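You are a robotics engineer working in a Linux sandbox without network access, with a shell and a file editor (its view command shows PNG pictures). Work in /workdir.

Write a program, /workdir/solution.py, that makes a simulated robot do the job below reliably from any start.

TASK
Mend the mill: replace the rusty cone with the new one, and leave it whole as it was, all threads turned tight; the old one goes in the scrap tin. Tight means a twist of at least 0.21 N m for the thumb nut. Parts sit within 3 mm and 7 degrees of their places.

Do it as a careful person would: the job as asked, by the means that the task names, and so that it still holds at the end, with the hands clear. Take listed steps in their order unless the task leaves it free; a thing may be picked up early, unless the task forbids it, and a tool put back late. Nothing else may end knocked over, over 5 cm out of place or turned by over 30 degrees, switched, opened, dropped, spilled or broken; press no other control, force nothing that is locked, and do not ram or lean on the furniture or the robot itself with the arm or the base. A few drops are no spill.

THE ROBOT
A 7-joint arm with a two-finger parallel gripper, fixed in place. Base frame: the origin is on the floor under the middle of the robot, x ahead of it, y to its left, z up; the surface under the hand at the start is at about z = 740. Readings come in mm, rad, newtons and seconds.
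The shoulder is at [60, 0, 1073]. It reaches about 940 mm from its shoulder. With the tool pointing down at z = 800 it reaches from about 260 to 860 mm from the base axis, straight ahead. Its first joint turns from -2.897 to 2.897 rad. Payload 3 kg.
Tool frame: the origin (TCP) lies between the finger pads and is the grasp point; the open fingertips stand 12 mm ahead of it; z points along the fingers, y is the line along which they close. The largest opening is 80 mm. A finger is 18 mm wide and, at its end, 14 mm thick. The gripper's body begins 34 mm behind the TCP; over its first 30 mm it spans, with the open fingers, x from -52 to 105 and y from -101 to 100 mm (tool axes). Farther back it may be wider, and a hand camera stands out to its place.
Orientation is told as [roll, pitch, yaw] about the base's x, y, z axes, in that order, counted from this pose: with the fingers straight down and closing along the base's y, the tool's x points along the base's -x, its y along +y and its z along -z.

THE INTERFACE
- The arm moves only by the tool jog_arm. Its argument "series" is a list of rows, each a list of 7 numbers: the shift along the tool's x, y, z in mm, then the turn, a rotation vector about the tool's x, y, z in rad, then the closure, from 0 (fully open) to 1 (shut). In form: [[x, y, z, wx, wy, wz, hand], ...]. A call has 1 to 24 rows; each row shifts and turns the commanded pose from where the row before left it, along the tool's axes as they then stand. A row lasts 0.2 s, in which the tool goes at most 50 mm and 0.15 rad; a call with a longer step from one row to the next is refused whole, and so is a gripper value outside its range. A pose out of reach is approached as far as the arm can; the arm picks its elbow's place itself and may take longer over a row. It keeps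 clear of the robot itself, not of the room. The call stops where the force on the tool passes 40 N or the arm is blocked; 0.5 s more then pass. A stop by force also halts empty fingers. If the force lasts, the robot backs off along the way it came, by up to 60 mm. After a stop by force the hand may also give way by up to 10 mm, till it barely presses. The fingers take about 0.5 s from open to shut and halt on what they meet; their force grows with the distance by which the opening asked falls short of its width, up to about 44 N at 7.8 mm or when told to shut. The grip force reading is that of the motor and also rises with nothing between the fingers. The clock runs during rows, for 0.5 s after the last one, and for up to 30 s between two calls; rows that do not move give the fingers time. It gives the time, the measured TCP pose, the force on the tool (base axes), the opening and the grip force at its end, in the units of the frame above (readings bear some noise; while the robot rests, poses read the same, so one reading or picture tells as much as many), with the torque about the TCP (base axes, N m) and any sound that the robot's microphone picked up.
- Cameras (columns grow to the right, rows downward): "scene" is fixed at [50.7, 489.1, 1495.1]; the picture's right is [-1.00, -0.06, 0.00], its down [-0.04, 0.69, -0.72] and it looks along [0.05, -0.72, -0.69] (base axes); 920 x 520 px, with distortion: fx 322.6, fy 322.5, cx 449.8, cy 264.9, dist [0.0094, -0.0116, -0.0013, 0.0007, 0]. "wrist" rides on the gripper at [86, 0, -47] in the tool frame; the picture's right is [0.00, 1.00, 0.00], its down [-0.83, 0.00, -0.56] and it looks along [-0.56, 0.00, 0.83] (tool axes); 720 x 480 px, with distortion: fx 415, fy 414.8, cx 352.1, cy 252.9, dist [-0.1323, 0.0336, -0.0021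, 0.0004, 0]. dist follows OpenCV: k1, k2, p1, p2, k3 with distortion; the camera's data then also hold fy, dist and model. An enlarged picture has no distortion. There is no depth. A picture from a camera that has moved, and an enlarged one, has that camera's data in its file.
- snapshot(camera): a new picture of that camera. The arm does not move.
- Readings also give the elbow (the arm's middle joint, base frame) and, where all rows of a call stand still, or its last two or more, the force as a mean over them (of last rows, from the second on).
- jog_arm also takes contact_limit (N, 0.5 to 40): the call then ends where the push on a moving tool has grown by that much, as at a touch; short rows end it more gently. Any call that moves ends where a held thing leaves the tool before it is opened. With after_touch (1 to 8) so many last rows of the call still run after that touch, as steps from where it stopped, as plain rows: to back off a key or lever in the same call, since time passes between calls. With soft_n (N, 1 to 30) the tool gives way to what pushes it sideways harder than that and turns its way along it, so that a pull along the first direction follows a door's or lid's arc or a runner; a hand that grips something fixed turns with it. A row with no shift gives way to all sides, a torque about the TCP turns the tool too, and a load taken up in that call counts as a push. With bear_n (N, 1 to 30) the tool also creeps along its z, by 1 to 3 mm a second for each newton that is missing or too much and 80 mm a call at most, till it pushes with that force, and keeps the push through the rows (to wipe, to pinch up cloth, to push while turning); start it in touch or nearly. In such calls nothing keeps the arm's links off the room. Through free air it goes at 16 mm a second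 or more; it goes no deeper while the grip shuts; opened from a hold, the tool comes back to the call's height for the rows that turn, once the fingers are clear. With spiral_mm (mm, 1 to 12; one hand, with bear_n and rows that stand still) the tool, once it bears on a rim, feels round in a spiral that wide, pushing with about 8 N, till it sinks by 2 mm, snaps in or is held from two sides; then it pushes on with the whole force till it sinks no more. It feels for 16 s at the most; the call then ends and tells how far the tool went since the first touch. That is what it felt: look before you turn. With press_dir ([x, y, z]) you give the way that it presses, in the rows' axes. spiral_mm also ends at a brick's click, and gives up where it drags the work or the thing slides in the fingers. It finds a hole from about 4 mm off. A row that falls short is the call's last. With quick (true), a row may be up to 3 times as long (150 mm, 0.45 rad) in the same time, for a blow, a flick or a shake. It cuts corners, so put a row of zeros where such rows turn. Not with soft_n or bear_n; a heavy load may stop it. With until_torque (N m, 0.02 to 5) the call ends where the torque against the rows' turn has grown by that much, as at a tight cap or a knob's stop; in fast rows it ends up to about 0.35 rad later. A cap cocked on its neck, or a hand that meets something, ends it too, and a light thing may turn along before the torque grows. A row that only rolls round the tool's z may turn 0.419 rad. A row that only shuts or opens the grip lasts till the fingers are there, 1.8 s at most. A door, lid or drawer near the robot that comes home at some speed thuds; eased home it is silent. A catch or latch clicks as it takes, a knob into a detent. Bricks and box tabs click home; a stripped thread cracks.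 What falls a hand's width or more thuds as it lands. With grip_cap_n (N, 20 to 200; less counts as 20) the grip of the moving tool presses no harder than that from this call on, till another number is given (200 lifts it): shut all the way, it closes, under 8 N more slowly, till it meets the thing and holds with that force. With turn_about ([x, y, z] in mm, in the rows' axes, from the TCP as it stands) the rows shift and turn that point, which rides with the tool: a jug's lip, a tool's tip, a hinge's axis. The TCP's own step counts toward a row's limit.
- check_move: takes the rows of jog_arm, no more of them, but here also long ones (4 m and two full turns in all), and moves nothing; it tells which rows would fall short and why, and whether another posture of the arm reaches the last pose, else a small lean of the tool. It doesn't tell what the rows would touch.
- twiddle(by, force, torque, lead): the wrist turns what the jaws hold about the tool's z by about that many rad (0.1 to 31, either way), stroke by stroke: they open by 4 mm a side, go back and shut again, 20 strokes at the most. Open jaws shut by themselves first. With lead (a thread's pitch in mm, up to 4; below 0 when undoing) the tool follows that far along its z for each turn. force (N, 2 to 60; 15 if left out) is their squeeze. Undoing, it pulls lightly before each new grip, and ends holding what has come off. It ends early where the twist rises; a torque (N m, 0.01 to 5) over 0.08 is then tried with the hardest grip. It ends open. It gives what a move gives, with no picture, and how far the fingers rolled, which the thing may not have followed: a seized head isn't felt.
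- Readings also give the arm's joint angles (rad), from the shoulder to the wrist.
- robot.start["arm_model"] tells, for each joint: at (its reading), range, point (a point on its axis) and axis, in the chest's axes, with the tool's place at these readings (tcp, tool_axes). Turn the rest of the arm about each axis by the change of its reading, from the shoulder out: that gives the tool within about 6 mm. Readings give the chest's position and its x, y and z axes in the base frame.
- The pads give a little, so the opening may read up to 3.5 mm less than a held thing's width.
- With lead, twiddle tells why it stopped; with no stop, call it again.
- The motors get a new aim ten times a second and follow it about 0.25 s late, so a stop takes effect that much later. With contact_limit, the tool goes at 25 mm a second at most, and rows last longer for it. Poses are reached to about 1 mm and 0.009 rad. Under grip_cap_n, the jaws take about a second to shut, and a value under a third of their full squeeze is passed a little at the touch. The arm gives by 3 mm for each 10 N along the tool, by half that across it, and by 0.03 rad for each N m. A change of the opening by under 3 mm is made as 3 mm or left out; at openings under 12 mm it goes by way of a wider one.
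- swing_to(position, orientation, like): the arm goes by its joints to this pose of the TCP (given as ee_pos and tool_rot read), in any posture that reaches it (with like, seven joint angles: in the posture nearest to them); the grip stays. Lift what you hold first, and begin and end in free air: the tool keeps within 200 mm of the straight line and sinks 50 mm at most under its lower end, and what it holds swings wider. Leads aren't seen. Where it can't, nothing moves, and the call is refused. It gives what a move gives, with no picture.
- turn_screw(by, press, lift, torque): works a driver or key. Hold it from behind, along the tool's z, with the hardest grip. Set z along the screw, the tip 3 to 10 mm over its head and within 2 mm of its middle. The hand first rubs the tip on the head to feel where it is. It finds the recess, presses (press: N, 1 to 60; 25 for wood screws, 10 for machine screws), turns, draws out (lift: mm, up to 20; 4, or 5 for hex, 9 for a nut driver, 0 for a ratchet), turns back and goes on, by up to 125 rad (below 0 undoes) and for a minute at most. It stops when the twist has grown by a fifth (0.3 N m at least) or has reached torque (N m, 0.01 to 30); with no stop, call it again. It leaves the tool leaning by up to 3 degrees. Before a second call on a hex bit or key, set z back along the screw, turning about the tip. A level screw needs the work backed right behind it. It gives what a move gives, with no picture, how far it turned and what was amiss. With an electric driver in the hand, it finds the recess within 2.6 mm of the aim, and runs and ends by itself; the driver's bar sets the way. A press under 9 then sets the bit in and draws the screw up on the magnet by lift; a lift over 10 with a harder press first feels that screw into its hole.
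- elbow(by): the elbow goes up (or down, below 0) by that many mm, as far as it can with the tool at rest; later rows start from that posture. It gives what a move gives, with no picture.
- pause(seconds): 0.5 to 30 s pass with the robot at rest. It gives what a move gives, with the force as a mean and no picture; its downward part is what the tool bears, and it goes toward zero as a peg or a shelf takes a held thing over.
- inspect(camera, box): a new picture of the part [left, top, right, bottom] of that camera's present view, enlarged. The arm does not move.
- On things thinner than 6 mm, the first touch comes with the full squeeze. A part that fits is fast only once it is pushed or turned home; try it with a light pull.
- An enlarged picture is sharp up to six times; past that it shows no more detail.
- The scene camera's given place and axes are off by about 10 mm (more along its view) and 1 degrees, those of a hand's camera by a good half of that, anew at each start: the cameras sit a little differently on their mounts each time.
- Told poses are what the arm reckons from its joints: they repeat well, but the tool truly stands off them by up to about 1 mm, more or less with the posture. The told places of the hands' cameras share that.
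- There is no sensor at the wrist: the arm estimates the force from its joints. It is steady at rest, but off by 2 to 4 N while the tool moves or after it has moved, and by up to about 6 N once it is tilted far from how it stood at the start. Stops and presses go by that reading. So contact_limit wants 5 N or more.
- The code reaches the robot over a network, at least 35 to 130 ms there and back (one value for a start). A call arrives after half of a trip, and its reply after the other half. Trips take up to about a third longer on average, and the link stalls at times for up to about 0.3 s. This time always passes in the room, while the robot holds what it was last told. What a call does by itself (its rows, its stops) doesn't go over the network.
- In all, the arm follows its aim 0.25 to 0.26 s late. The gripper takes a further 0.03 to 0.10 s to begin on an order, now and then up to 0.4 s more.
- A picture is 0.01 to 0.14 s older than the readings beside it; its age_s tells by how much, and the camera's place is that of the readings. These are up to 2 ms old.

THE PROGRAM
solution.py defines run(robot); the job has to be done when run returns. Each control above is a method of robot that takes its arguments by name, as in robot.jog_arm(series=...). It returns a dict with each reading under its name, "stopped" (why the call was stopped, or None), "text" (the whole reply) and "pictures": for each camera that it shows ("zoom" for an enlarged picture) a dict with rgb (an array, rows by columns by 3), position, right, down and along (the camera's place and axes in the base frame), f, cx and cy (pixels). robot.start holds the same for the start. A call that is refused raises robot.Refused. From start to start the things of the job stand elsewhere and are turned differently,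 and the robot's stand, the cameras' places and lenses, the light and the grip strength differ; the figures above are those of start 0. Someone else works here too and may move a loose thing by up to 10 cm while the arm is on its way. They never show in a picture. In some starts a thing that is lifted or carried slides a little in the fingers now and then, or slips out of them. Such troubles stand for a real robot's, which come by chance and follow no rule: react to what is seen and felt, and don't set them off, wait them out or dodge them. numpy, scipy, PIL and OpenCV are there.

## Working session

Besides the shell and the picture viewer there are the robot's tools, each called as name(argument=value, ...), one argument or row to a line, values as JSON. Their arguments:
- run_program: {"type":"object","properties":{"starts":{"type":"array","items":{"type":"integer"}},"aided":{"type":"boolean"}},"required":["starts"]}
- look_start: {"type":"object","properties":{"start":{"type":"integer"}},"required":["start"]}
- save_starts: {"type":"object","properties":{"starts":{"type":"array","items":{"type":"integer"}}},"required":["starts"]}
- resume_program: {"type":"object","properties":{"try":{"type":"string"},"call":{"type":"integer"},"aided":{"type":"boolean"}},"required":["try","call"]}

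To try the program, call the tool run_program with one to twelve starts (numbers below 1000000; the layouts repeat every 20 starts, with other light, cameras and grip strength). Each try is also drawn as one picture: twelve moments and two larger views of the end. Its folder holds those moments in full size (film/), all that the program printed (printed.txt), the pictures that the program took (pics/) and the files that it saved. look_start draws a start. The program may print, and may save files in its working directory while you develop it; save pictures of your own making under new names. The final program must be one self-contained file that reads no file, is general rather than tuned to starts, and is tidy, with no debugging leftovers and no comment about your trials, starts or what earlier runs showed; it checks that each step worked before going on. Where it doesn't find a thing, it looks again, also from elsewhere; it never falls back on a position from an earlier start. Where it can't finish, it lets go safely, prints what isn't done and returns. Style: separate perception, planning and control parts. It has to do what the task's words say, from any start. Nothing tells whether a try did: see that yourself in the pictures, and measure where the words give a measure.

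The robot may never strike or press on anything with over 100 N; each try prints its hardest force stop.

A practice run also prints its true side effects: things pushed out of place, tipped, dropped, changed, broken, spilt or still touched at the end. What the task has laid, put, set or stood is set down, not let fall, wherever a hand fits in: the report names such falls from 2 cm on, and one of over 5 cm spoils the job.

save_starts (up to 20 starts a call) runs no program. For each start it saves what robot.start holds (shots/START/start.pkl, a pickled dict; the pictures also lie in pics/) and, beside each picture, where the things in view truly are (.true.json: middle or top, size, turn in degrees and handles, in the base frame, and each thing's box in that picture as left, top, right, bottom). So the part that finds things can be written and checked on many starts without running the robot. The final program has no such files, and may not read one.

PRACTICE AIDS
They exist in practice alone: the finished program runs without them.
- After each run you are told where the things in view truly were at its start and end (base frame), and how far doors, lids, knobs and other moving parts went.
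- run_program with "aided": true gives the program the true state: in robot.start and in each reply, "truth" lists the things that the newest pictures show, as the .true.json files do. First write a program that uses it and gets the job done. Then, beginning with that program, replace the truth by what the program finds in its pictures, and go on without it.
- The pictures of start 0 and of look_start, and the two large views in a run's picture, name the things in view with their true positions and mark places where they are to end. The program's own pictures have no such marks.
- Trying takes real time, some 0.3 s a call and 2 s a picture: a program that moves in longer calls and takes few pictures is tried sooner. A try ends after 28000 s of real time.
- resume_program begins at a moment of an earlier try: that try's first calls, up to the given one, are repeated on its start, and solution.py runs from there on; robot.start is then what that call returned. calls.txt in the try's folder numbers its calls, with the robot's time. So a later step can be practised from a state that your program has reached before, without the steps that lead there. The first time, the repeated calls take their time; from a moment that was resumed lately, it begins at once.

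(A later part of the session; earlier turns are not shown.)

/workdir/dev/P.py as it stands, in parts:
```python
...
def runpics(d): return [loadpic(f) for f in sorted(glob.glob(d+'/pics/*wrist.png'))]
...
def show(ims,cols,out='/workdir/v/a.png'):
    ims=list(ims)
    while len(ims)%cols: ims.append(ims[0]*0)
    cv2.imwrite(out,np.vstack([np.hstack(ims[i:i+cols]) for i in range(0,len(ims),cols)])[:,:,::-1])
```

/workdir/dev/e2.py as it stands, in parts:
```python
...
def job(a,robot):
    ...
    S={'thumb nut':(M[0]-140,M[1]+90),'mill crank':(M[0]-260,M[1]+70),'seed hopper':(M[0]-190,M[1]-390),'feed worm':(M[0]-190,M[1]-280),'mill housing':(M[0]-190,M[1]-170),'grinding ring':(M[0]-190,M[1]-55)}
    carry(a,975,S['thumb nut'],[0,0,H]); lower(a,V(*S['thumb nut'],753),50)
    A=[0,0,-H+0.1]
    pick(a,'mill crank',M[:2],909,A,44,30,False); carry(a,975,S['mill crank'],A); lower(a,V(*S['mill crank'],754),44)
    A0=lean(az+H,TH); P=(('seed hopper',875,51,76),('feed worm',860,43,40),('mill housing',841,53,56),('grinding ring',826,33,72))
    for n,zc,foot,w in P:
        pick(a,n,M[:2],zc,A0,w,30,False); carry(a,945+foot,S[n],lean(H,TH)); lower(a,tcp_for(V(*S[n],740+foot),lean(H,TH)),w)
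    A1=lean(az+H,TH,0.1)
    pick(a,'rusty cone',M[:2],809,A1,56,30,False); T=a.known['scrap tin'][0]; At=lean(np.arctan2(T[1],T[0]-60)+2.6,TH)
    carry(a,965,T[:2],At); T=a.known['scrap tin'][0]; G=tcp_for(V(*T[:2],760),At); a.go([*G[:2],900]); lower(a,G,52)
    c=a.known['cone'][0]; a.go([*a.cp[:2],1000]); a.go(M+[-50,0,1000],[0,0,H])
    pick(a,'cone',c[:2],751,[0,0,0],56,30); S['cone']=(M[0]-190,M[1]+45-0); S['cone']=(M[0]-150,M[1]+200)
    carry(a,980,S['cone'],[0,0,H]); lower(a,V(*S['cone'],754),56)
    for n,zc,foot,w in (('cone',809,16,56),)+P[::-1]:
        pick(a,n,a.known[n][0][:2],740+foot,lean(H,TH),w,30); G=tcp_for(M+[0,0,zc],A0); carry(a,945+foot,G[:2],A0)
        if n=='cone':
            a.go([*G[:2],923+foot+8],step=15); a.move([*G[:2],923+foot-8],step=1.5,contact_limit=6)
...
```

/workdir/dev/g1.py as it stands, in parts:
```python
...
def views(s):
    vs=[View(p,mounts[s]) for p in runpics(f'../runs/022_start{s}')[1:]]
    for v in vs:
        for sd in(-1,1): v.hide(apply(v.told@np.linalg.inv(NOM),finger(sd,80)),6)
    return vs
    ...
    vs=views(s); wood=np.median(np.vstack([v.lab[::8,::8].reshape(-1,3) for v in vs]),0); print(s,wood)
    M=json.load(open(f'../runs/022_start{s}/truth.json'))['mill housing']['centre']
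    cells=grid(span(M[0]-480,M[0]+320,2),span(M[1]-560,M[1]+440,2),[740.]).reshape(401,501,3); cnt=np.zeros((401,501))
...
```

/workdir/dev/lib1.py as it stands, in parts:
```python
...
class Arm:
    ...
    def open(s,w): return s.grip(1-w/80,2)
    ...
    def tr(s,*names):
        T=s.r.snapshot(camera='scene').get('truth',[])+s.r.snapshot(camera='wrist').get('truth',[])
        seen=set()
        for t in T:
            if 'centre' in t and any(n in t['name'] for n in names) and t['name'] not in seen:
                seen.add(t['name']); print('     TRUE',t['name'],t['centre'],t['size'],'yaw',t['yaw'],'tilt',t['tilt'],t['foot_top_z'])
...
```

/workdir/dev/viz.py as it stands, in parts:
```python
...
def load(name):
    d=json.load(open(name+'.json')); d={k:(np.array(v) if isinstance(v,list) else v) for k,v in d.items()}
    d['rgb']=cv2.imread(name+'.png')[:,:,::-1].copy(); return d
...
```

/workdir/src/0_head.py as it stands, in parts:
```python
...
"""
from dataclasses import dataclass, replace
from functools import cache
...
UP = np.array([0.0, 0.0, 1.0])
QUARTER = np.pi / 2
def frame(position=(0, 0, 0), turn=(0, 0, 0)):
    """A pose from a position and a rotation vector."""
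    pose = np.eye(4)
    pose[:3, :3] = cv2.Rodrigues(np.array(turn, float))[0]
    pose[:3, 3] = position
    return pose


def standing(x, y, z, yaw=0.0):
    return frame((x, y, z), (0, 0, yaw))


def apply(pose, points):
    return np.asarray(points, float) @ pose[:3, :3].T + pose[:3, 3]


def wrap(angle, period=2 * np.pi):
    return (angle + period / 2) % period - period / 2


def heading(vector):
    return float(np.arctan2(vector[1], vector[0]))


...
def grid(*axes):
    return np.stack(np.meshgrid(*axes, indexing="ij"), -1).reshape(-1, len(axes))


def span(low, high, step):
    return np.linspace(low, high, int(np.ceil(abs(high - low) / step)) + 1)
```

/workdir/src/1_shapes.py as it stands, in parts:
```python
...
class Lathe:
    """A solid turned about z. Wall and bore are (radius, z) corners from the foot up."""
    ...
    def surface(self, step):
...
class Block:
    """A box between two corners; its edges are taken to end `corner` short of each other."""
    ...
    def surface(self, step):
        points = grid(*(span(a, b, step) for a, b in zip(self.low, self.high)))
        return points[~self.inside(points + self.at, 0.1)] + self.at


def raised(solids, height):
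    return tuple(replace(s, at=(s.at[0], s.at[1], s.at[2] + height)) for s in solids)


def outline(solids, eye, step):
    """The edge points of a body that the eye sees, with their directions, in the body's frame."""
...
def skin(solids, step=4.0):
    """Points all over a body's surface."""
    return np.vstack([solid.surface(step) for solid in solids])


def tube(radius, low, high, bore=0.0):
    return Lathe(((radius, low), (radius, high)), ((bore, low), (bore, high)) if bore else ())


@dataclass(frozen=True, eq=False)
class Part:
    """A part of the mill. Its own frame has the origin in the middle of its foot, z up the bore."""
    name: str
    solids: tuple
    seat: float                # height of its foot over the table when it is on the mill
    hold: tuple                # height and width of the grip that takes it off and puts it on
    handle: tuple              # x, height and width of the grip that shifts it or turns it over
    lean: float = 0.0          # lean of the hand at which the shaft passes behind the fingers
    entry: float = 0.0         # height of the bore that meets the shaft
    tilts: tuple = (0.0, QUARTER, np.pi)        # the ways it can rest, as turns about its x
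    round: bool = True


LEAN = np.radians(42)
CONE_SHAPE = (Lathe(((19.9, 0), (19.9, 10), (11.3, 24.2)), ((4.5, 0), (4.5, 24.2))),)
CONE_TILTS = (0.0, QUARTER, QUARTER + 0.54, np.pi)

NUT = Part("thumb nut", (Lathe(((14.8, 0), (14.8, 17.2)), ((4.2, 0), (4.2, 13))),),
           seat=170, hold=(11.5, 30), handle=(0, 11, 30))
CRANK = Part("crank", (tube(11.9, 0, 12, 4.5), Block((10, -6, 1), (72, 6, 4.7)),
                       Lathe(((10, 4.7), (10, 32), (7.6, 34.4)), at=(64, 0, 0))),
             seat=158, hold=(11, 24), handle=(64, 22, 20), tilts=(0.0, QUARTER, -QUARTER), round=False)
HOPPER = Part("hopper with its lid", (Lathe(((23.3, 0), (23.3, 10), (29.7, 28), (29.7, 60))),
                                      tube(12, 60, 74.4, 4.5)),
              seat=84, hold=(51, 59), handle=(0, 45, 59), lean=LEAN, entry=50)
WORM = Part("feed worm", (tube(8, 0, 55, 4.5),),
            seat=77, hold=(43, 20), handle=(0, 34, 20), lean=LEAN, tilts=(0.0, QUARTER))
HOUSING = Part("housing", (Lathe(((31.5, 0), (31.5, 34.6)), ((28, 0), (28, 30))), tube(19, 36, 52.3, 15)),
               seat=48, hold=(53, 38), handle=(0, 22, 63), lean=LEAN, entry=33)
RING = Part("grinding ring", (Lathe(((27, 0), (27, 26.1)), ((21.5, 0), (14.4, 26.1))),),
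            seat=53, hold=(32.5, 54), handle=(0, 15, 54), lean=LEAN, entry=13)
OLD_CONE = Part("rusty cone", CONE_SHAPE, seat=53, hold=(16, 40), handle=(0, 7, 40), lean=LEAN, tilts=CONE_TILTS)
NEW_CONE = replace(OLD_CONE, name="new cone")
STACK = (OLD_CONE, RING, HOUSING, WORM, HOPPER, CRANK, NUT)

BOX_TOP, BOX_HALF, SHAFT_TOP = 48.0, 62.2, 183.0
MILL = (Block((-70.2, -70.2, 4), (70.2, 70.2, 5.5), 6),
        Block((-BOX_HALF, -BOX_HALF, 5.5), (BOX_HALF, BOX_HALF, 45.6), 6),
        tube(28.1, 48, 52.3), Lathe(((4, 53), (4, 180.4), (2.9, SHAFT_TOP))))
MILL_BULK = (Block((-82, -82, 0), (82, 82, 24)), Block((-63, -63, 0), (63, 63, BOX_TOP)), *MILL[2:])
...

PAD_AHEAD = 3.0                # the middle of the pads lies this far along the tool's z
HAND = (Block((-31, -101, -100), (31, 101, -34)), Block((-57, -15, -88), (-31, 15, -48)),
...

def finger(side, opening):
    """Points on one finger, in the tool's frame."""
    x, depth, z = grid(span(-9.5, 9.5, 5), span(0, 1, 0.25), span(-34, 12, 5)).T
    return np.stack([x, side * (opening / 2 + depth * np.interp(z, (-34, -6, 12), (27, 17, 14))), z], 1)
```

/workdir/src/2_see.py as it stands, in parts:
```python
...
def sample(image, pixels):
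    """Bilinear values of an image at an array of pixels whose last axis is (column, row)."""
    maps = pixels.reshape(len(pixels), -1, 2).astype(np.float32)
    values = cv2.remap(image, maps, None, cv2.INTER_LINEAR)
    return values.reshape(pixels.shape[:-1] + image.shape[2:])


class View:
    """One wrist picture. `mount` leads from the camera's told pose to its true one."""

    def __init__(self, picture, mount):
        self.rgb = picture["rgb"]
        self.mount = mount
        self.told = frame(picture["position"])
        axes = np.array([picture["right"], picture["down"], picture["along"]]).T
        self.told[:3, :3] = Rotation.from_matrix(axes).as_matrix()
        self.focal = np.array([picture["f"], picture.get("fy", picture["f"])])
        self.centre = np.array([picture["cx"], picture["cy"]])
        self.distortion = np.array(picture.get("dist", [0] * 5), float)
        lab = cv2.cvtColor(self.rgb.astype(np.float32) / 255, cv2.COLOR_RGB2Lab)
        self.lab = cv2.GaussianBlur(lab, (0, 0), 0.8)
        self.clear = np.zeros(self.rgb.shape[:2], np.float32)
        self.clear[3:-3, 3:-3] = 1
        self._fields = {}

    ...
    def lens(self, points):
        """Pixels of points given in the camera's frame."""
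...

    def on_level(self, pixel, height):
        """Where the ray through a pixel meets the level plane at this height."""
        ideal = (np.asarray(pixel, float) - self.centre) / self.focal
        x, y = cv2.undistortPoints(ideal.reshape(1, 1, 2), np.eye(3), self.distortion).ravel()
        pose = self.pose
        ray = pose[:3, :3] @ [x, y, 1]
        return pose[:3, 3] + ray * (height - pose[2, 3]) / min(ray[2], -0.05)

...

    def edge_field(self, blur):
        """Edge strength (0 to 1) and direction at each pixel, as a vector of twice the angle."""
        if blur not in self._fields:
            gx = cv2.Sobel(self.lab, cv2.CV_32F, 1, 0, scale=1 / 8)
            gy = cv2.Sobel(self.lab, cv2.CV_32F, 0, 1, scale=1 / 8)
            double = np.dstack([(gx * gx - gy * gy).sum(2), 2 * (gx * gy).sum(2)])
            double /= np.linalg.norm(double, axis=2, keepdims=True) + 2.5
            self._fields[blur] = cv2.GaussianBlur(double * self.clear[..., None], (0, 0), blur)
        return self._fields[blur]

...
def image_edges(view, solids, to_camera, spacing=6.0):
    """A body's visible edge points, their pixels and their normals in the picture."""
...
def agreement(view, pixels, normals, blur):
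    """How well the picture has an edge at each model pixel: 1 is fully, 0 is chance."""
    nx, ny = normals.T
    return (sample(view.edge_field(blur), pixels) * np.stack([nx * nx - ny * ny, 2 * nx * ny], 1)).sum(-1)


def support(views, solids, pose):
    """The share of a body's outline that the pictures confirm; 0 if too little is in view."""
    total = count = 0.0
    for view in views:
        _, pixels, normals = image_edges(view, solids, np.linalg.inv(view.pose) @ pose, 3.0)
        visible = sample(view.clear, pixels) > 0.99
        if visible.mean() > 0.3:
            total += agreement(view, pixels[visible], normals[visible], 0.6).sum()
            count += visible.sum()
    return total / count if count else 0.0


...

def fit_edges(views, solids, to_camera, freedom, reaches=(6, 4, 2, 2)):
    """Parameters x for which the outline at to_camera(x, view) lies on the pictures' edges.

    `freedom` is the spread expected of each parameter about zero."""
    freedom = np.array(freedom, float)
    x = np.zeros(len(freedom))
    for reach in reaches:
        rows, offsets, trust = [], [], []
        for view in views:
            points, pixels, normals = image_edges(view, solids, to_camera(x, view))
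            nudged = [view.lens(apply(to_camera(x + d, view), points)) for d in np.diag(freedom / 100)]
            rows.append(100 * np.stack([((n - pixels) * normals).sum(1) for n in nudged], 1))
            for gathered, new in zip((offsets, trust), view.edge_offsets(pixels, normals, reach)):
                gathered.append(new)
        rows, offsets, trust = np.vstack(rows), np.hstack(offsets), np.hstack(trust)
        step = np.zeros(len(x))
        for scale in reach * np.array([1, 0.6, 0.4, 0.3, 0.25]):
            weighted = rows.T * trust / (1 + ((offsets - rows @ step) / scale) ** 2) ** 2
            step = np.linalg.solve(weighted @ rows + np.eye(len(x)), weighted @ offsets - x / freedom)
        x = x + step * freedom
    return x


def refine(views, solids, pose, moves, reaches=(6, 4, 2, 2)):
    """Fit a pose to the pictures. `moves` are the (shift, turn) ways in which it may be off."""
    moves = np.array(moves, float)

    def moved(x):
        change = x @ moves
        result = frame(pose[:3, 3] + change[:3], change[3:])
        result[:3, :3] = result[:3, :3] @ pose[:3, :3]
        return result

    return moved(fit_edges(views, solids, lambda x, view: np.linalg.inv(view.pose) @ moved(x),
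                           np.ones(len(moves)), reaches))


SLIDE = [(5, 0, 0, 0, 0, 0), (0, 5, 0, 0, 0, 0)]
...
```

View /workdir/v/a.png

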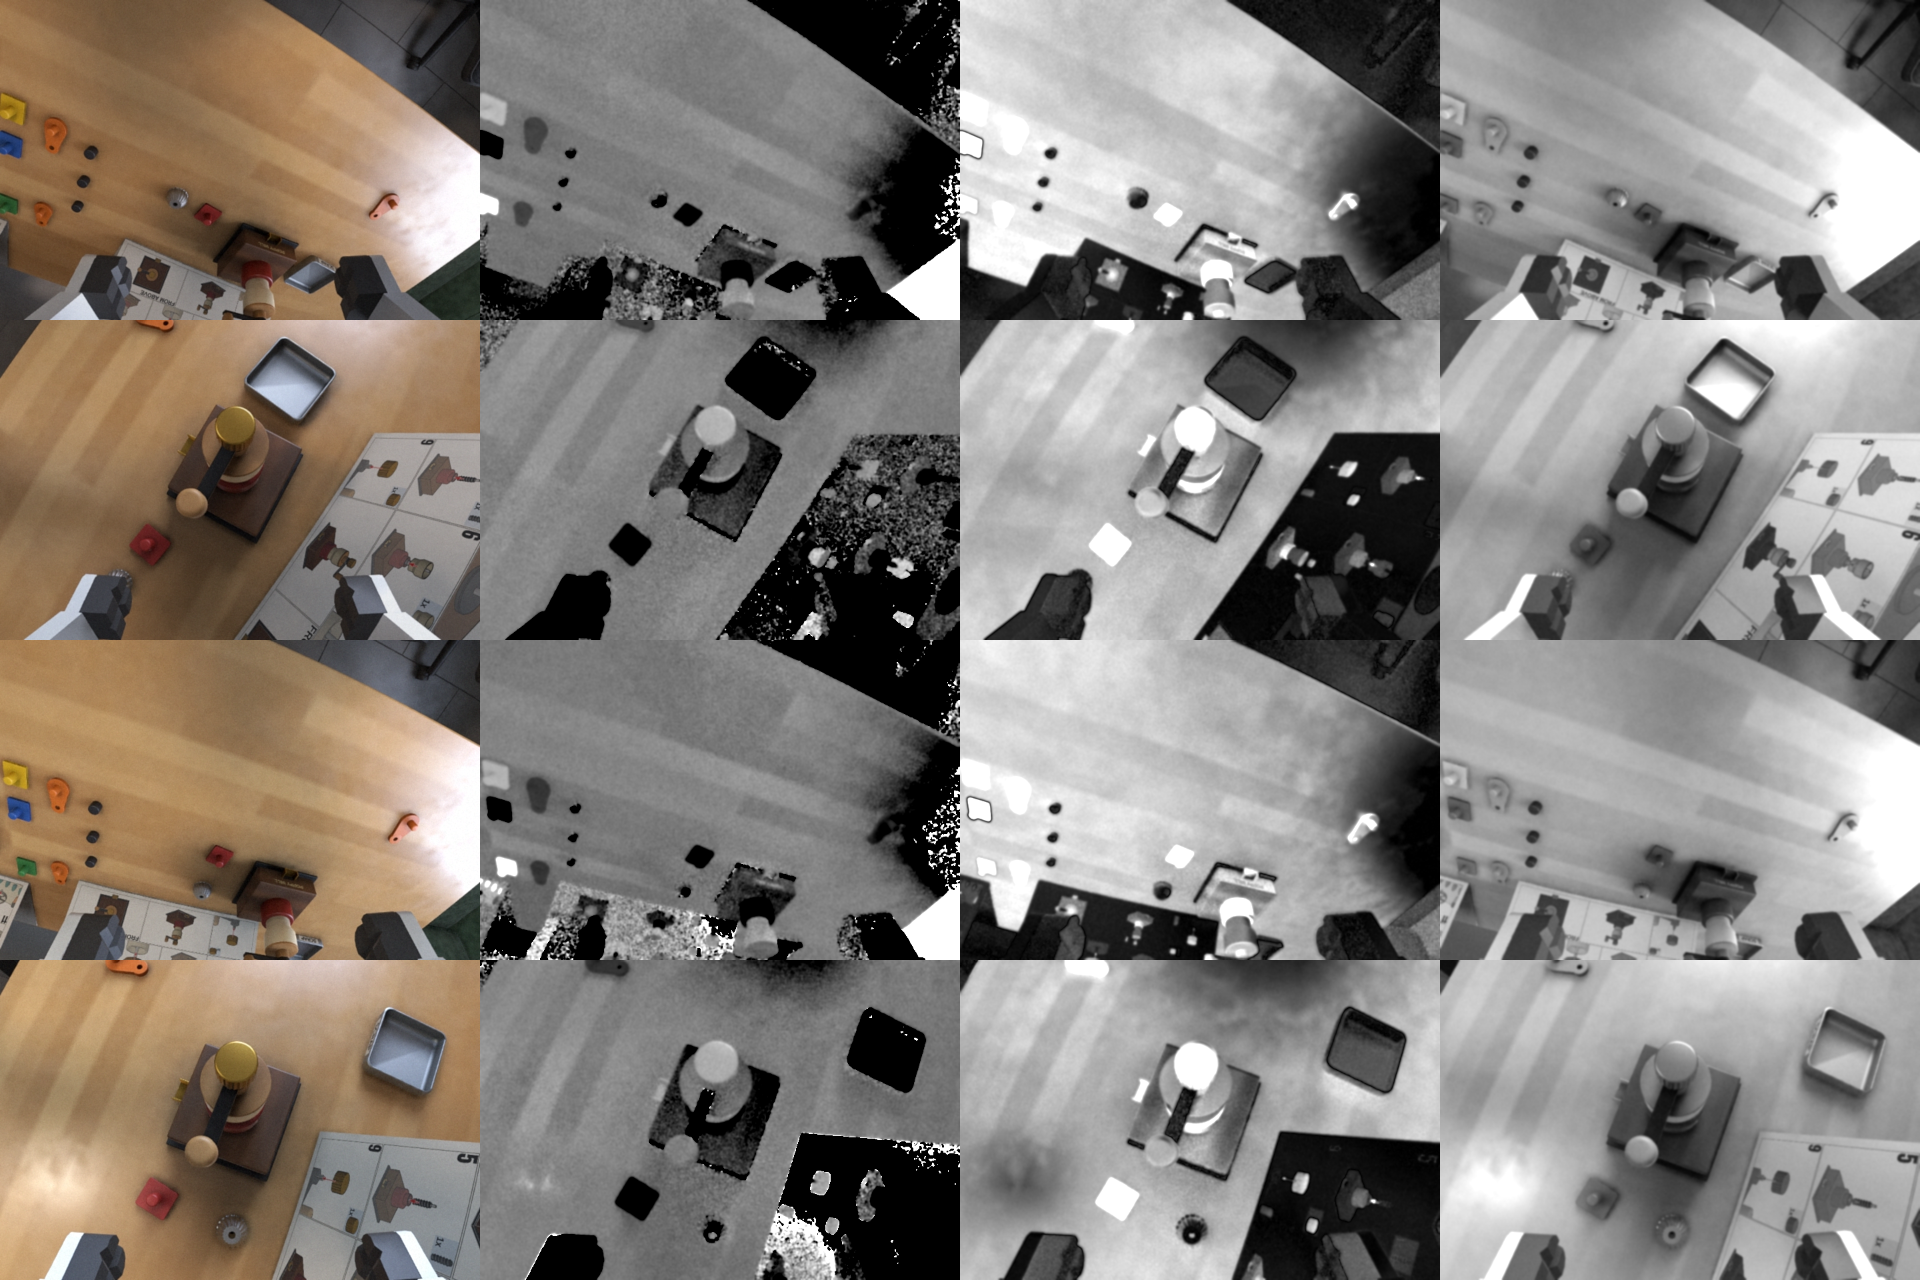

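```bash
cd /workdir/src; python - <<'E'
s=open('1_shapes.py').read()
a=s.index('@dataclass(frozen=True, eq=False)\nclass Part'); b=s.index('PAD_AHEAD =')
s=s[:a]+'''@dataclass(frozen=True, eq=False)
class Thing:
    """Something to be found. Its own frame has the origin in the middle of its foot, z up."""
    name: str
    solids: tuple              # the shape that shows in pictures
    tint: tuple                # ranges of hue (degrees), saturation and lightness against the table's
    tilts: tuple = (0.0,)      # the ways it can rest, as turns about its x
    period: float = 0.0        # the turn about its z after which it looks the same; 0 if it is round
    envelope: tuple = ()       # the room it takes up, where that is more than the shape
    least: float = 0.4         # the share of its outline that a picture has to confirm

    @property
    def bulk(self):
        return skin(self.envelope or self.solids)

    def middle(self, pose):
        return apply(pose, (self.bulk.min(0) + self.bulk.max(0)) / 2)

    def resting(self, tilt, yaw, spot):
        """Its pose when it rests in this way with its middle over a point of a level surface."""
        pose = frame(turn=(0, 0, yaw)) @ frame(turn=(tilt, 0, 0))
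        pose[:3, 3] = spot - np.array([*self.middle(pose)[:2], apply(pose, self.bulk)[:, 2].min()])
        return pose


@dataclass(frozen=True, eq=False)
class Part(Thing):
    """A part that goes on the mill's shaft."""
    seat: float = 0.0          # height of its foot over the table when it is on the mill
    hold: tuple = ()           # x, height and width of the grip that takes it off and puts it on
    handle: tuple = ()         # the same for the grip that only shifts it or turns it over
    lean: float = 0.0          # lean of the hand at which the shaft passes behind the fingers
    entry: float = 0.0         # height of the bore that first meets the shaft


ANY = (-999, 999)
BRASS = ((-14, 30), (1.12, 9), ANY)
STEEL = (ANY, (0, 0.6), (0.25, 9))
BLACK = (ANY, (0, 0.7), (0, 0.65))
RED = ((-70, -18), (0.7, 9), ANY)
BROWN = ((-70, -7), (0.3, 9), (0, 0.85))
CREAM = ((-12, 30), (0.3, 1.4), (0.5, 9))

LEAN = np.radians(42)
ROLLING = (0.0, QUARTER, np.pi)
NUT = Part("thumb nut", (Lathe(((14.8, 0), (14.8, 17.2)), ((4.2, 0), (4.2, 13))),), BRASS, ROLLING,
           seat=170, hold=(0, 11.5, 30), handle=(0, 11, 30))
CRANK = Part("crank", (tube(11.9, 0, 12, 4.5), Block((10, -6, 1), (72, 6, 4.7)),
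                       Lathe(((10, 4.7), (10, 32), (7.6, 34.4)), at=(64, 0, 0))),
             BLACK, (0.0, QUARTER, -QUARTER), 2 * np.pi, seat=158, hold=(0, 11, 24), handle=(64, 22, 20))
HOPPER = Part("hopper with its lid",
              (Lathe(((23.3, 0), (23.3, 10), (29.7, 28), (29.7, 60))), tube(12, 60, 74.4, 4.5)),
              CREAM, ROLLING, seat=84, hold=(0, 51, 59), handle=(0, 45, 59), lean=LEAN, entry=50)
WORM = Part("feed worm", (tube(8, 0, 55, 4.5),), STEEL, (0.0, QUARTER), envelope=(tube(10, 0, 55),),
            least=0.2, seat=77, hold=(0, 43, 20), handle=(0, 34, 20), lean=LEAN)
HOUSING = Part("housing", (Lathe(((31.5, 0), (31.5, 34.6)), ((28, 0), (28, 30))), tube(19, 36, 52.3, 15)),
               RED, ROLLING, seat=48, hold=(0, 53, 38), handle=(0, 22, 63), lean=LEAN, entry=33)
RING = Part("grinding ring", (Lathe(((27, 0), (27, 26.1)), ((21.5, 0), (14.4, 26.1))),), STEEL, ROLLING,
            seat=53, hold=(0, 32.5, 54), handle=(0, 15, 54), lean=LEAN, entry=13)
NEW_CONE = Part("new cone", (Lathe(((19.9, 0), (19.9, 10), (11.3, 24.2)), ((4.5, 0), (4.5, 24.2))),),
                STEEL, (*ROLLING, QUARTER + 0.54), least=0.25,
                seat=53, hold=(0, 16, 40), handle=(0, 7, 40), lean=LEAN)
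OLD_CONE = replace(NEW_CONE, name="rusty cone", tint=BROWN)
STACK = (OLD_CONE, RING, HOUSING, WORM, HOPPER, CRANK, NUT)

BOX_TOP, BOX_HALF, SHAFT_TOP = 48.0, 62.2, 183.0
SHAFT = (tube(28.1, 48, 52.3), Lathe(((4, 53), (4, 180.4), (2.9, SHAFT_TOP))))
MILL = Thing("mill", (Block((-70.2, -70.2, 4), (70.2, 70.2, 5.5), 6),
                      Block((-BOX_HALF, -BOX_HALF, 5.5), (BOX_HALF, BOX_HALF, 45.6), 6), *SHAFT),
             BROWN, period=QUARTER, least=0.35,
             envelope=(Block((-71, -71, 0), (71, 71, 7)), Block((-63, -63, 0), (63, 63, BOX_TOP)), *SHAFT,
                       Block((-81, -16, 0), (81, 16, 30)), Block((-16, -81, 0), (16, 81, 30))))

TIN_FLOOR, TIN_HALF = 4.0, 47.0
TIN = Thing("scrap tin", (Block((-49.5, -49.5, 0.5), (49.5, 49.5, 21.5), 8),), STEEL, period=QUARTER,
            least=0.5,
            envelope=(Block((-50, -50, 0), (50, 50, TIN_FLOOR)),
                      Block((-50, -50, 0), (50, -TIN_HALF, 22)), Block((-50, TIN_HALF, 0), (50, 50, 22)),
                      Block((-50, -50, 0), (-TIN_HALF, 50, 22)), Block((TIN_HALF, -50, 0), (50, 50, 22))))

'''+s[b:]
s=s.replace('''def raised(solids, height):
    return tuple(replace(s, at=(s.at[0], s.at[1], s.at[2] + height)) for s in solids)


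''','')
s=s.replace('''def finger(side, opening):''','''def mill_with(parts):
    """The mill as it looks with these parts seated; the crank may point anywhere and is left out."""
    seated = [replace(solid, at=(0, 0, part.seat)) for part in parts if part.period == 0 for solid in part.solids]
    return replace(MILL, solids=MILL.solids + tuple(seated))


@cache
def finger(side, opening):''')
s=s.replace('''    x, depth, z = grid(span(-9.5, 9.5, 5), span(0, 1, 0.25), span(-34, 12, 5)).T
''','''    x, depth, z = grid(span(-9, 9, 5), span(0, 1, 0.25), span(-34, 12, 5)).T
''')
open('1_shapes.py','w').write(s)

s=open('2_see.py').read()
s=s.replace('''        self.rgb = picture["rgb"]
        self.mount''','''        self.rgb = picture["rgb"]
        self.mount''')
a=s.index('    def on_level'); b=s.index('    def edge_field')
s=s[:a]+'''    def scale(self, point):
        """Pixels to the mm at a point."""
        return self.focal[0] / np.linalg.norm(point - self.pose[:3, 3])

    def without(self, *bodies, margin=3):
        """The same picture, less the parts that these convex clouds of points cover."""
        view = copy(self)
        view.clear, view._fields = self.clear.copy(), {}
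        for points in bodies:
            points = apply(np.linalg.inv(self.pose), points)
            pixels = self.lens(points[points[:, 2] > 10])
            if len(pixels):
                hull = cv2.convexHull(pixels.round().astype(np.int32))
                cv2.fillConvexPoly(view.clear, hull, 0)
                cv2.polylines(view.clear, [hull], True, 0, 2 * margin)
        return view

    def tinted(self, tint):
        """1 where hue, saturation and lightness, taken against the table's, lie in these ranges."""
        inside = [(channel > low) & (channel < high) for channel, (low, high) in zip(self.colours, tint)]
        return np.all(inside, 0) * self.clear

'''+s[b:]
s=s.replace('''        self.clear = np.zeros(self.rgb.shape[:2], np.float32)
''','''        self.colours = against_wood(cv2.GaussianBlur(lab, (0, 0), 1.4))
        self.clear = np.zeros(self.rgb.shape[:2], np.float32)
''')
s=s.replace('''class View:''','''def against_wood(lab):
    """Hue, saturation and lightness of a picture, relative to those of the table top in it."""
    light, a, b = np.moveaxis(lab, 2, 0)
    hue, saturation = np.degrees(np.arctan2(b, a)), np.hypot(a, b) / (light + 16)
    wood = (hue > 58) & (hue < 92) & (saturation > 0.18) & (light > 25)
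    if not wood.any():
        wood = ~wood
    return (wrap(hue - np.median(hue[wood]), 360), saturation / max(np.median(saturation[wood]), 0.1),
            light / max(np.median(light[wood]), 1))


class View:''')
a=s.index('def support('); b=s.index('def fit_edges')
s=s[:a]+'''def support(view, solids, pose):
    """The share of a body's outline that the picture confirms, and how much outline that is."""
    _, pixels, normals = image_edges(view, solids, np.linalg.inv(view.pose) @ pose, 3.0)
    visible = sample(view.clear, pixels) > 0.99
    if visible.mean() < 0.25:
        return 0.0, 0
    return agreement(view, pixels[visible], normals[visible], 0.6).mean(), visible.sum()


def sweep(view, solids, pose, shifts, step):
    """The best of some shifts of a pose, which lie `step` apart, and its score."""
    blur = np.clip(round(1.2 * step * view.scale(pose[:3, 3])) / 2, 1, 6)
    points, _, normals = image_edges(view, solids, np.linalg.inv(view.pose) @ pose, 4 + blur)
    pixels = view.pixels(apply(pose, points) + shifts[:, None])
    visible = sample(view.clear, pixels).sum(1)
    scores = agreement(view, pixels, normals, blur).sum(1) / np.maximum(visible, 0.6 * len(points))
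    return frame(shifts[np.argmax(scores)]) @ pose, scores.max()


'''+s[b:]
a=s.index('def refine(')
s=s[:a]+'''SLIDE = ((5, 0, 0, 0, 0, 0), (0, 5, 0, 0, 0, 0))
RISE = ((0, 0, 5, 0, 0, 0),)
SPIN = ((0, 0, 0, 0, 0, 0.1),)


def refine(view, solids, pose, moves, reaches=(6, 4, 2, 2)):
    """Fit a pose to a picture. `moves` are the ways it may be off, each a shift and a turn."""
    moves = np.array(moves, float)

    def moved(x):
        change = x @ moves
        result = frame(pose[:3, 3] + change[:3], change[3:])
        result[:3, :3] = result[:3, :3] @ pose[:3, :3]
        return result

    to_camera = np.linalg.inv(view.pose)
    return moved(fit_edges([view], solids, lambda x, _: to_camera @ moved(x), np.ones(len(moves)), reaches))


def evidence(view, thing, pose):
    """How strongly a picture speaks for a thing at a pose; 0 if outline or colour don't fit."""
    share, length = support(view, thing.solids, pose)
    pixels = view.pixels(apply(pose, thing.bulk[::3]))
    tinted = sample(view.tinted(thing.tint), pixels).sum() / max(sample(view.clear, pixels).sum(), 1)
    return (share - 0.6 * thing.least) * length if share > thing.least and tinted > 0.15 else 0.0


def promising(view, thing, spots):
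    """Those spots over which the picture has the thing's colour and some edges."""
    size = np.ptp(thing.bulk, axis=0)
    middles = spots + UP * min(size) / 2
    pixels = view.pixels(middles)
    seen = sample(view.clear, pixels) > 0.5
    if not seen.any():
        return spots[seen]
    window = (int(1.2 * size[0] * view.scale(middles[seen].mean(0))),) * 2
    edges = cv2.blur(np.linalg.norm(view.edge_field(0.6), axis=2), window)
    tinted = cv2.blur(view.tinted(thing.tint), window)
    return spots[seen & (sample(tinted, pixels) > 0.05) & (sample(edges, pixels) > 3 / window[0])]


def search(view, thing, spots, step, tilts=None, expected=None):
    """Poses in which the picture shows a thing at rest over some spots, the likeliest first.

    The way of resting of the `expected` pose gets the benefit of the doubt."""
    spots = promising(view, thing, spots)
    turn = 2 * step / np.ptp(thing.bulk, axis=0).max() * 1.5
    tiles = np.column_stack([(spots[:, :2] - spots[:, :2].min(0, initial=1e6)) // 70, spots[:, 2]])
    sightings = []
    for tilt in tilts or thing.tilts:
        period = thing.period or (2 * np.pi if abs(np.sin(tilt)) > 0.1 else 0)
        coarse = []
        for tile in np.unique(tiles, axis=0):
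            near = spots[(tiles == tile).all(1)]
            centre = near.mean(0)
            coarse += [sweep(view, thing.solids, thing.resting(tilt, yaw, centre), near - centre, step)
                       for yaw in span(0, period, turn)]
        for pose, _ in sorted(coarse, key=lambda found: -found[1])[:6]:
            pose = refine(view, thing.solids, pose, SLIDE + SPIN if period else SLIDE)
            as_expected = expected is not None and pose[:3, 2] @ expected[:3, 2] > 0.9
            sightings.append((evidence(view, thing, pose) * (1.15 if as_expected else 1), pose))
    return [pose for weight, pose in sorted(sightings, key=lambda found: -found[0]) if weight > 0]


def calibrate(views, mill):
    """Fit the camera's mount, which the views share, and the whole mill's pose to views from all sides."""
    mount, solids = views[0].mount, mill_with(STACK).solids
    shifts = []
    for view in views:
        axes = view.pose[:3, :3]
        shifted, _ = sweep(view, solids, mill, grid(span(-36, 36, 3), span(-36, 36, 3)) @ axes[:, :2].T, 3)
        shifts.append((axes[:, :2].T, axes[:, :2].T @ (shifted - mill)[:3, 3]))
    system = np.vstack([np.hstack([axes[:, :2], -np.eye(2)]) for axes, _ in shifts])
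    rough = np.linalg.lstsq(system, np.hstack([shift for _, shift in shifts]), rcond=None)[0]
    mill = frame((*rough[:2], 0)) @ mill
    mount[:] = mount @ frame((*rough[2:], 0))

    def to_camera(x, view):
        return np.linalg.inv(view.pose @ frame(x[:3], x[3:6])) @ mill @ standing(*x[6:])

    x = fit_edges(views, solids, to_camera, (8, 8, 10, 0.015, 0.015, 0.015, 8, 8, 5, 0.05),
                  (14, 12, 10, 8, 6, 4, 3, 2, 2))
    mount[:] = mount @ frame(x[:3], x[3:6])
    return mill @ standing(*x[6:])


def held_pose(view, part, tool, grip):
    """The pose of a held part in the tool's frame as the picture shows it, or None."""
    x, y, z = tool[:3, :3].T
    shifts = grid(span(-9, 9, 1), span(-9, 9, 1)) @ np.array([x, z])
    pose, _ = sweep(view, part.solids, tool @ grip, shifts, 1)
    moves = [(*3 * x, 0, 0, 0), (*3 * z, 0, 0, 0), (*y, 0, 0, 0), (0, 0, 0, *0.03 * y)]
    pose = refine(view, part.solids, pose, moves, (8, 6, 4, 3, 2))
    return np.linalg.inv(tool) @ pose if support(view, part.solids, pose)[0] > part.least else None


'''
s+='''CELL = 2.0
WOOD = ((-9, 9), (0.5, 1.4), (0.35, 9))
SEATED, ON_SHAFT, ON_BOX, IN_TIN, ON_TABLE = "seated", "on the shaft", "on the box", "in the tin", "on the table"


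def is_upright(pose):
    return pose[2, 2] > 0.95


def around(centre, radius, step):
    offsets = grid(span(-radius, radius, step), span(-radius, radius, step))
    return np.asarray(centre)[:2] + offsets[np.hypot(*offsets.T) <= radius]


class Scene:
    """What is known of the table: the poses of the things, and where its top has been seen bare."""

    def __init__(self, mill):
        self.table = mill[2, 3]
        self.poses = {MILL: mill, **{part: mill @ standing(0, 0, part.seat) for part in STACK}}
        self.corner = mill[:2, 3] - 640
        axes = [span(start, start + 1280, CELL) for start in self.corner]
        self.cells = grid(*axes, [self.table]).reshape(len(axes[0]), -1, 3)
        self.bare = np.zeros(self.cells.shape[:2], np.uint8)

    # ---- where things are

    def body(self, thing):
        return apply(self.poses[thing], thing.bulk)

    def middle(self, thing):
        return thing.middle(self.poses[thing])

    def over(self, thing, half, points):
        """Which points lie over the square of this half width in the middle of a thing."""
        if thing not in self.poses:
            return np.zeros(len(points), bool)
        pose = self.poses[thing]
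        return np.abs((points[:, :2] - pose[:2, 3]) @ pose[:2, :2]).max(1) < half

    def levels(self, points):
        """The height of the surface on which something would rest at each point."""
        return (self.table + BOX_TOP * self.over(MILL, BOX_HALF, points)
                + TIN_FLOOR * self.over(TIN, TIN_HALF, points))

    def place_of(self, part):
        pose, middle = self.poses[part], self.middle(part)[None]
        if is_upright(pose) and np.hypot(*(pose - self.poses[MILL])[:2, 3]) < 5:
            return SEATED if pose[2, 3] < self.table + part.seat + 2.2 else ON_SHAFT
        if self.over(MILL, BOX_HALF, middle)[0]:
            return ON_BOX
        return IN_TIN if self.over(TIN, TIN_HALF, middle)[0] else ON_TABLE

    def parts(self, *places):
        return [thing for thing in self.poses if isinstance(thing, Part) and self.place_of(thing) in places]

    def riders(self, thing):
        """The parts that go along when this thing is moved."""
        return self.parts(*{MILL: (SEATED, ON_SHAFT, ON_BOX), TIN: (IN_TIN,)}.get(thing, ()))

    def put(self, thing, pose):
        """Note a new sighting. Pictures can't tell how a round or square thing is turned, so keep that."""
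        before = self.poses.get(thing)
        if before is not None and is_upright(pose) and is_upright(before):
            turn = heading(pose[:, 0]) - heading(before[:, 0])
            pose = pose @ frame(turn=(0, 0, (wrap(turn, thing.period) if thing.period else 0) - turn))
            for rider in self.riders(thing):
                self.poses[rider] = pose @ np.linalg.inv(before) @ self.poses[rider]
        self.poses[thing] = pose

    # ---- the map of the table

    def cell(self, points):
        index = ((points[:, :2] - self.corner) / CELL).round().astype(int)
        return tuple(np.clip(index, 0, len(self.bare) - 1).T)

    def add_to_map(self, view):
        view = view.without(*(self.body(thing) for thing in self.poses))
        wood = cv2.erode(view.tinted(WOOD), np.ones((3, 3)))
        self.bare |= sample(wood, view.pixels(self.cells)) > 0.99

    def tops(self, things):
        """A map of the heights of these things over the table."""
        heights = np.zeros(self.bare.shape, np.float32)
        for thing in things:
            points = self.body(thing)
            np.maximum.at(heights, self.cell(points), points[:, 2] - self.table)
        return cv2.morphologyEx(heights, cv2.MORPH_CLOSE, np.ones((3, 3)))

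    def clear_map_under(self, thing):
        self.bare |= cv2.dilate((self.tops([thing]) > 0).astype(np.uint8), disc(7))

    def clutter(self):
        """A map of how high unknown things may be: low near bare table, rising away from it."""
        bare = cv2.morphologyEx(self.bare, cv2.MORPH_CLOSE, np.ones((3, 3)))
        _, labels, stats, _ = cv2.connectedComponentsWithStats(cv2.erode(bare, disc(6)), connectivity=4)
        main = labels == 1 + np.argmax(stats[1:, cv2.CC_STAT_AREA])
        bare &= cv2.dilate(main.astype(np.uint8), disc(12))
        inward = CELL * cv2.distanceTransform(1 - bare, cv2.DIST_L2, 5)
        return np.where(bare, 0, np.clip(1.4 * inward, 28, 270)).astype(np.float32)

    # ---- finding things in a picture

    def sight(self, view, thing, centre, radius, tilts=None):
        """Poses in which a picture shows a thing at rest near a point, the likeliest first."""
        step = np.clip(np.ptp(thing.bulk, axis=0).max() / 14, 2, 6)
        points = around(centre, radius, step)
        points = points[self.clutter()[self.cell(points)] < 75]
        skipped = [thing, *self.riders(thing)]
        others = [other for other in self.poses if isinstance(other, Part) and other not in skipped]
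        levels = self.levels(points) if isinstance(thing, Part) else np.full(len(points), self.table)
        look = mill_with(self.parts(SEATED)) if thing is MILL else thing
        return search(view.without(*map(self.body, others)), look, np.column_stack([points, levels]),
                      step, tilts, self.poses.get(thing))

    def follow(self, view, thing):
        """Bring the pose of the mill or the tin up to date; False if it isn't about where it was."""
        look = mill_with(self.parts(SEATED)) if thing is MILL else thing
        pose = refine(view, look.solids, self.poses[thing], SLIDE + SPIN, (8, 6, 4, 2, 2))
        if evidence(view, look, pose) == 0:
            pose = next(iter(self.sight(view, thing, self.middle(thing), 30)), None)
        if pose is not None:
            self.put(thing, pose)
        return pose is not None

    def sight_on_shaft(self, view, part):
        """The pose in which a picture shows a part on the shaft, or None."""
        seat = self.poses[MILL] @ standing(0, 0, part.seat)
        lifts = span(-1, min(SHAFT_TOP - part.seat, 40), 1)[:, None] * UP
        if part is CRANK:
            view = view.without(*(self.body(p) for p in self.parts(SEATED, ON_SHAFT) if p is NUT))
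            starts = [seat @ frame(turn=(0, 0, yaw)) @ frame(turn=(0, 0.07, 0))
                      for yaw in span(0, 2 * np.pi, 0.07)]
            pose = max((sweep(view, part.solids, start, lifts[::2], 3) for start in starts),
                       key=lambda found: found[1])[0]
            sag = ((0, 0, 0, *0.1 * pose[:3, 1]),)
            poses = [refine(view, part.solids, pose, RISE + SPIN + sag, (10, 8, 6, 4, 2, 2))]
        else:
            starts = (seat, sweep(view, part.solids, seat, lifts, 1)[0])
            poses = [refine(view, part.solids, start, RISE + tuple(np.array(SLIDE) / 100), (3, 2, 2))
                     for start in starts]
        weights = [evidence(view, part, pose) for pose in poses]
        return poses[np.argmax(weights)] if max(weights) > 0 else None

    def confirm(self, view, thing):
        """Bring a thing's pose up to date from a close picture; False if it isn't about where it was."""
        if not isinstance(thing, Part):
            return self.follow(view, thing)
        if self.place_of(thing) in (SEATED, ON_SHAFT):
            pose = self.sight_on_shaft(view, thing)
        else:
            pose = next(iter(self.sight(view, thing, self.middle(thing), 24)), None)
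        if pose is not None:
            self.put(thing, pose)
        return pose is not None


def disc(radius):
    size = 2 * int(round(radius / CELL)) + 1
    return cv2.getStructuringElement(cv2.MORPH_ELLIPSE, (size, size))


'''
open('2_see.py','w').write(s)
h=open('0_head.py').read().replace("from dataclasses","from copy import copy\nfrom dataclasses")
open('0_head.py','w').write(h)
E
cd ../dev; cat >> P.py <<'E'
NOM=np.eye(4); NOM[:3,:3]=Rotation.from_matrix(np.array([[0,1,0],[-0.827,0,-0.5625],[-0.5625,0,0.827]]).T).as_matrix(); NOM[:3,3]=(85.8,0,-47.3)
def nofingers(v,w=80,margin=6):
    t=v.told@np.linalg.inv(NOM); return v.without(*(apply(t,finger(sd,w)) for sd in(-1,1)),margin=margin)
E
cat > s1.py <<'E'
from P import *
import pickle
ims=[]
for s in range(10):
    run=f'../runs/022_start{s}'; T=json.load(open(run+'/truth.json')); tr=lambda n:np.array(T[n]['centre'][:2])
    mount=np.eye(4); raw=[View(p,mount) for p in runpics(run)[1:]]; t=time.time()
    v=nofingers(raw[0],margin=30); pts=around((620,100),520,6)
    f=search(v,mill_with(STACK),np.column_stack([pts,np.full(len(pts),740.)]),6); t1=time.time()
    mill=calibrate([nofingers(v,margin=30) for v in raw[3:]],f[0]); t2=time.time()
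    sc=Scene(mill); vs=[nofingers(v) for v in raw]
    print(s,f[0][:2,3]-tr('mill housing'),mill[:3,3]-[*tr('mill housing'),740],[round(float(support(v,mill_with(STACK).solids,mill)[0]),2) for v in vs[3:]],round(t1-t,1),round(t2-t1,1))
    sc.confirm(vs[4],CRANK); c=sc.poses[CRANK]; print('   crank',np.degrees(heading(c[:,0])).round(1),c[2,3].round(1),np.degrees(c[2,0]).round(1))
    for v in vs: sc.add_to_map(v)
    sc.clear_map_under(MILL)
    for th,n in((TIN,'scrap tin'),(NEW_CONE,'cone')):
        out=[];t=time.time()
        for v in vs:
            f=sc.sight(v,th,mill[:3,3],480,(0.0,))
            out.append('-' if not f else '%.0f/%.2f/%.0f'%(np.linalg.norm(f[0][:2,3]-tr(n)),support(v,th.solids,f[0])[0],evidence(v,th,f[0])))
            if f and np.linalg.norm(f[0][:2,3]-tr(n))<4: best=f[0]
        print('  ',n,*out,round(time.time()-t,1)); sc.put(th,best); sc.clear_map_under(th)
    h=np.maximum(sc.clutter(),sc.tops(sc.poses)); ims.append(np.dstack([np.clip(h*1.2+(h>0)*50,0,255)]*3).astype(np.uint8)[60:540,60:560]); pickle.dump((sc.poses[MILL],sc.poses[TIN],sc.poses[NEW_CONE],sc.poses[CRANK],sc.bare,mount),open(f'sc{s}.pkl','wb'))
show(ims,4)
E
time python s1.py
```

```text
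0 [3.46 6.29] [ 0.4  -0.25  0.22] [0.72, 0.63, 0.67, 0.59, 0.82, 0.71] 19.8 1.6
   crank -89.8 902.2 -0.9
   scrap tin 1/0.73/51 1/0.83/50 2/0.82/62 2/0.87/52 1/0.77/64 0/0.75/66 3/0.79/68 26/0.55/35 2/0.81/83 9.5Traceback (most recent call last):
  File "/workdir/dev/s1.py", line 18, in <module>
    f=sc.sight(v,th,mill[:3,3],480,(0.0,))
  File "/workdir/src/2_see.py", line 372, in sight
    return search(view.without(*map(self.body, others)), look, np.column_stack([points, levels]),
                  step, tilts, self.poses.get(thing))
  File "/workdir/src/2_see.py", line 209, in search
    spots = promising(view, thing, spots)
  File "/workdir/src/2_see.py", line 196, in promising
    seen = sample(view.clear, pixels) > 0.5
           ~~~~~~^^^^^^^^^^^^^^^^^^^^
  File "/workdir/src/2_see.py", line 8, in sample
    values = cv2.remap(image, maps, None, cv2.INTER_LINEAR)
cv2.error: OpenCV(4.12.0) /io/opencv/modules/imgproc/src/imgwarp.cpp:1713: error: (-215:Assertion failed) dst.cols < SHRT_MAX && dst.rows < SHRT_MAX && src.cols < SHRT_MAX && src.rows < SHRT_MAX in function 'remap'


real	0m33.122s
user	0m32.679s
sys	0m0.292s
```

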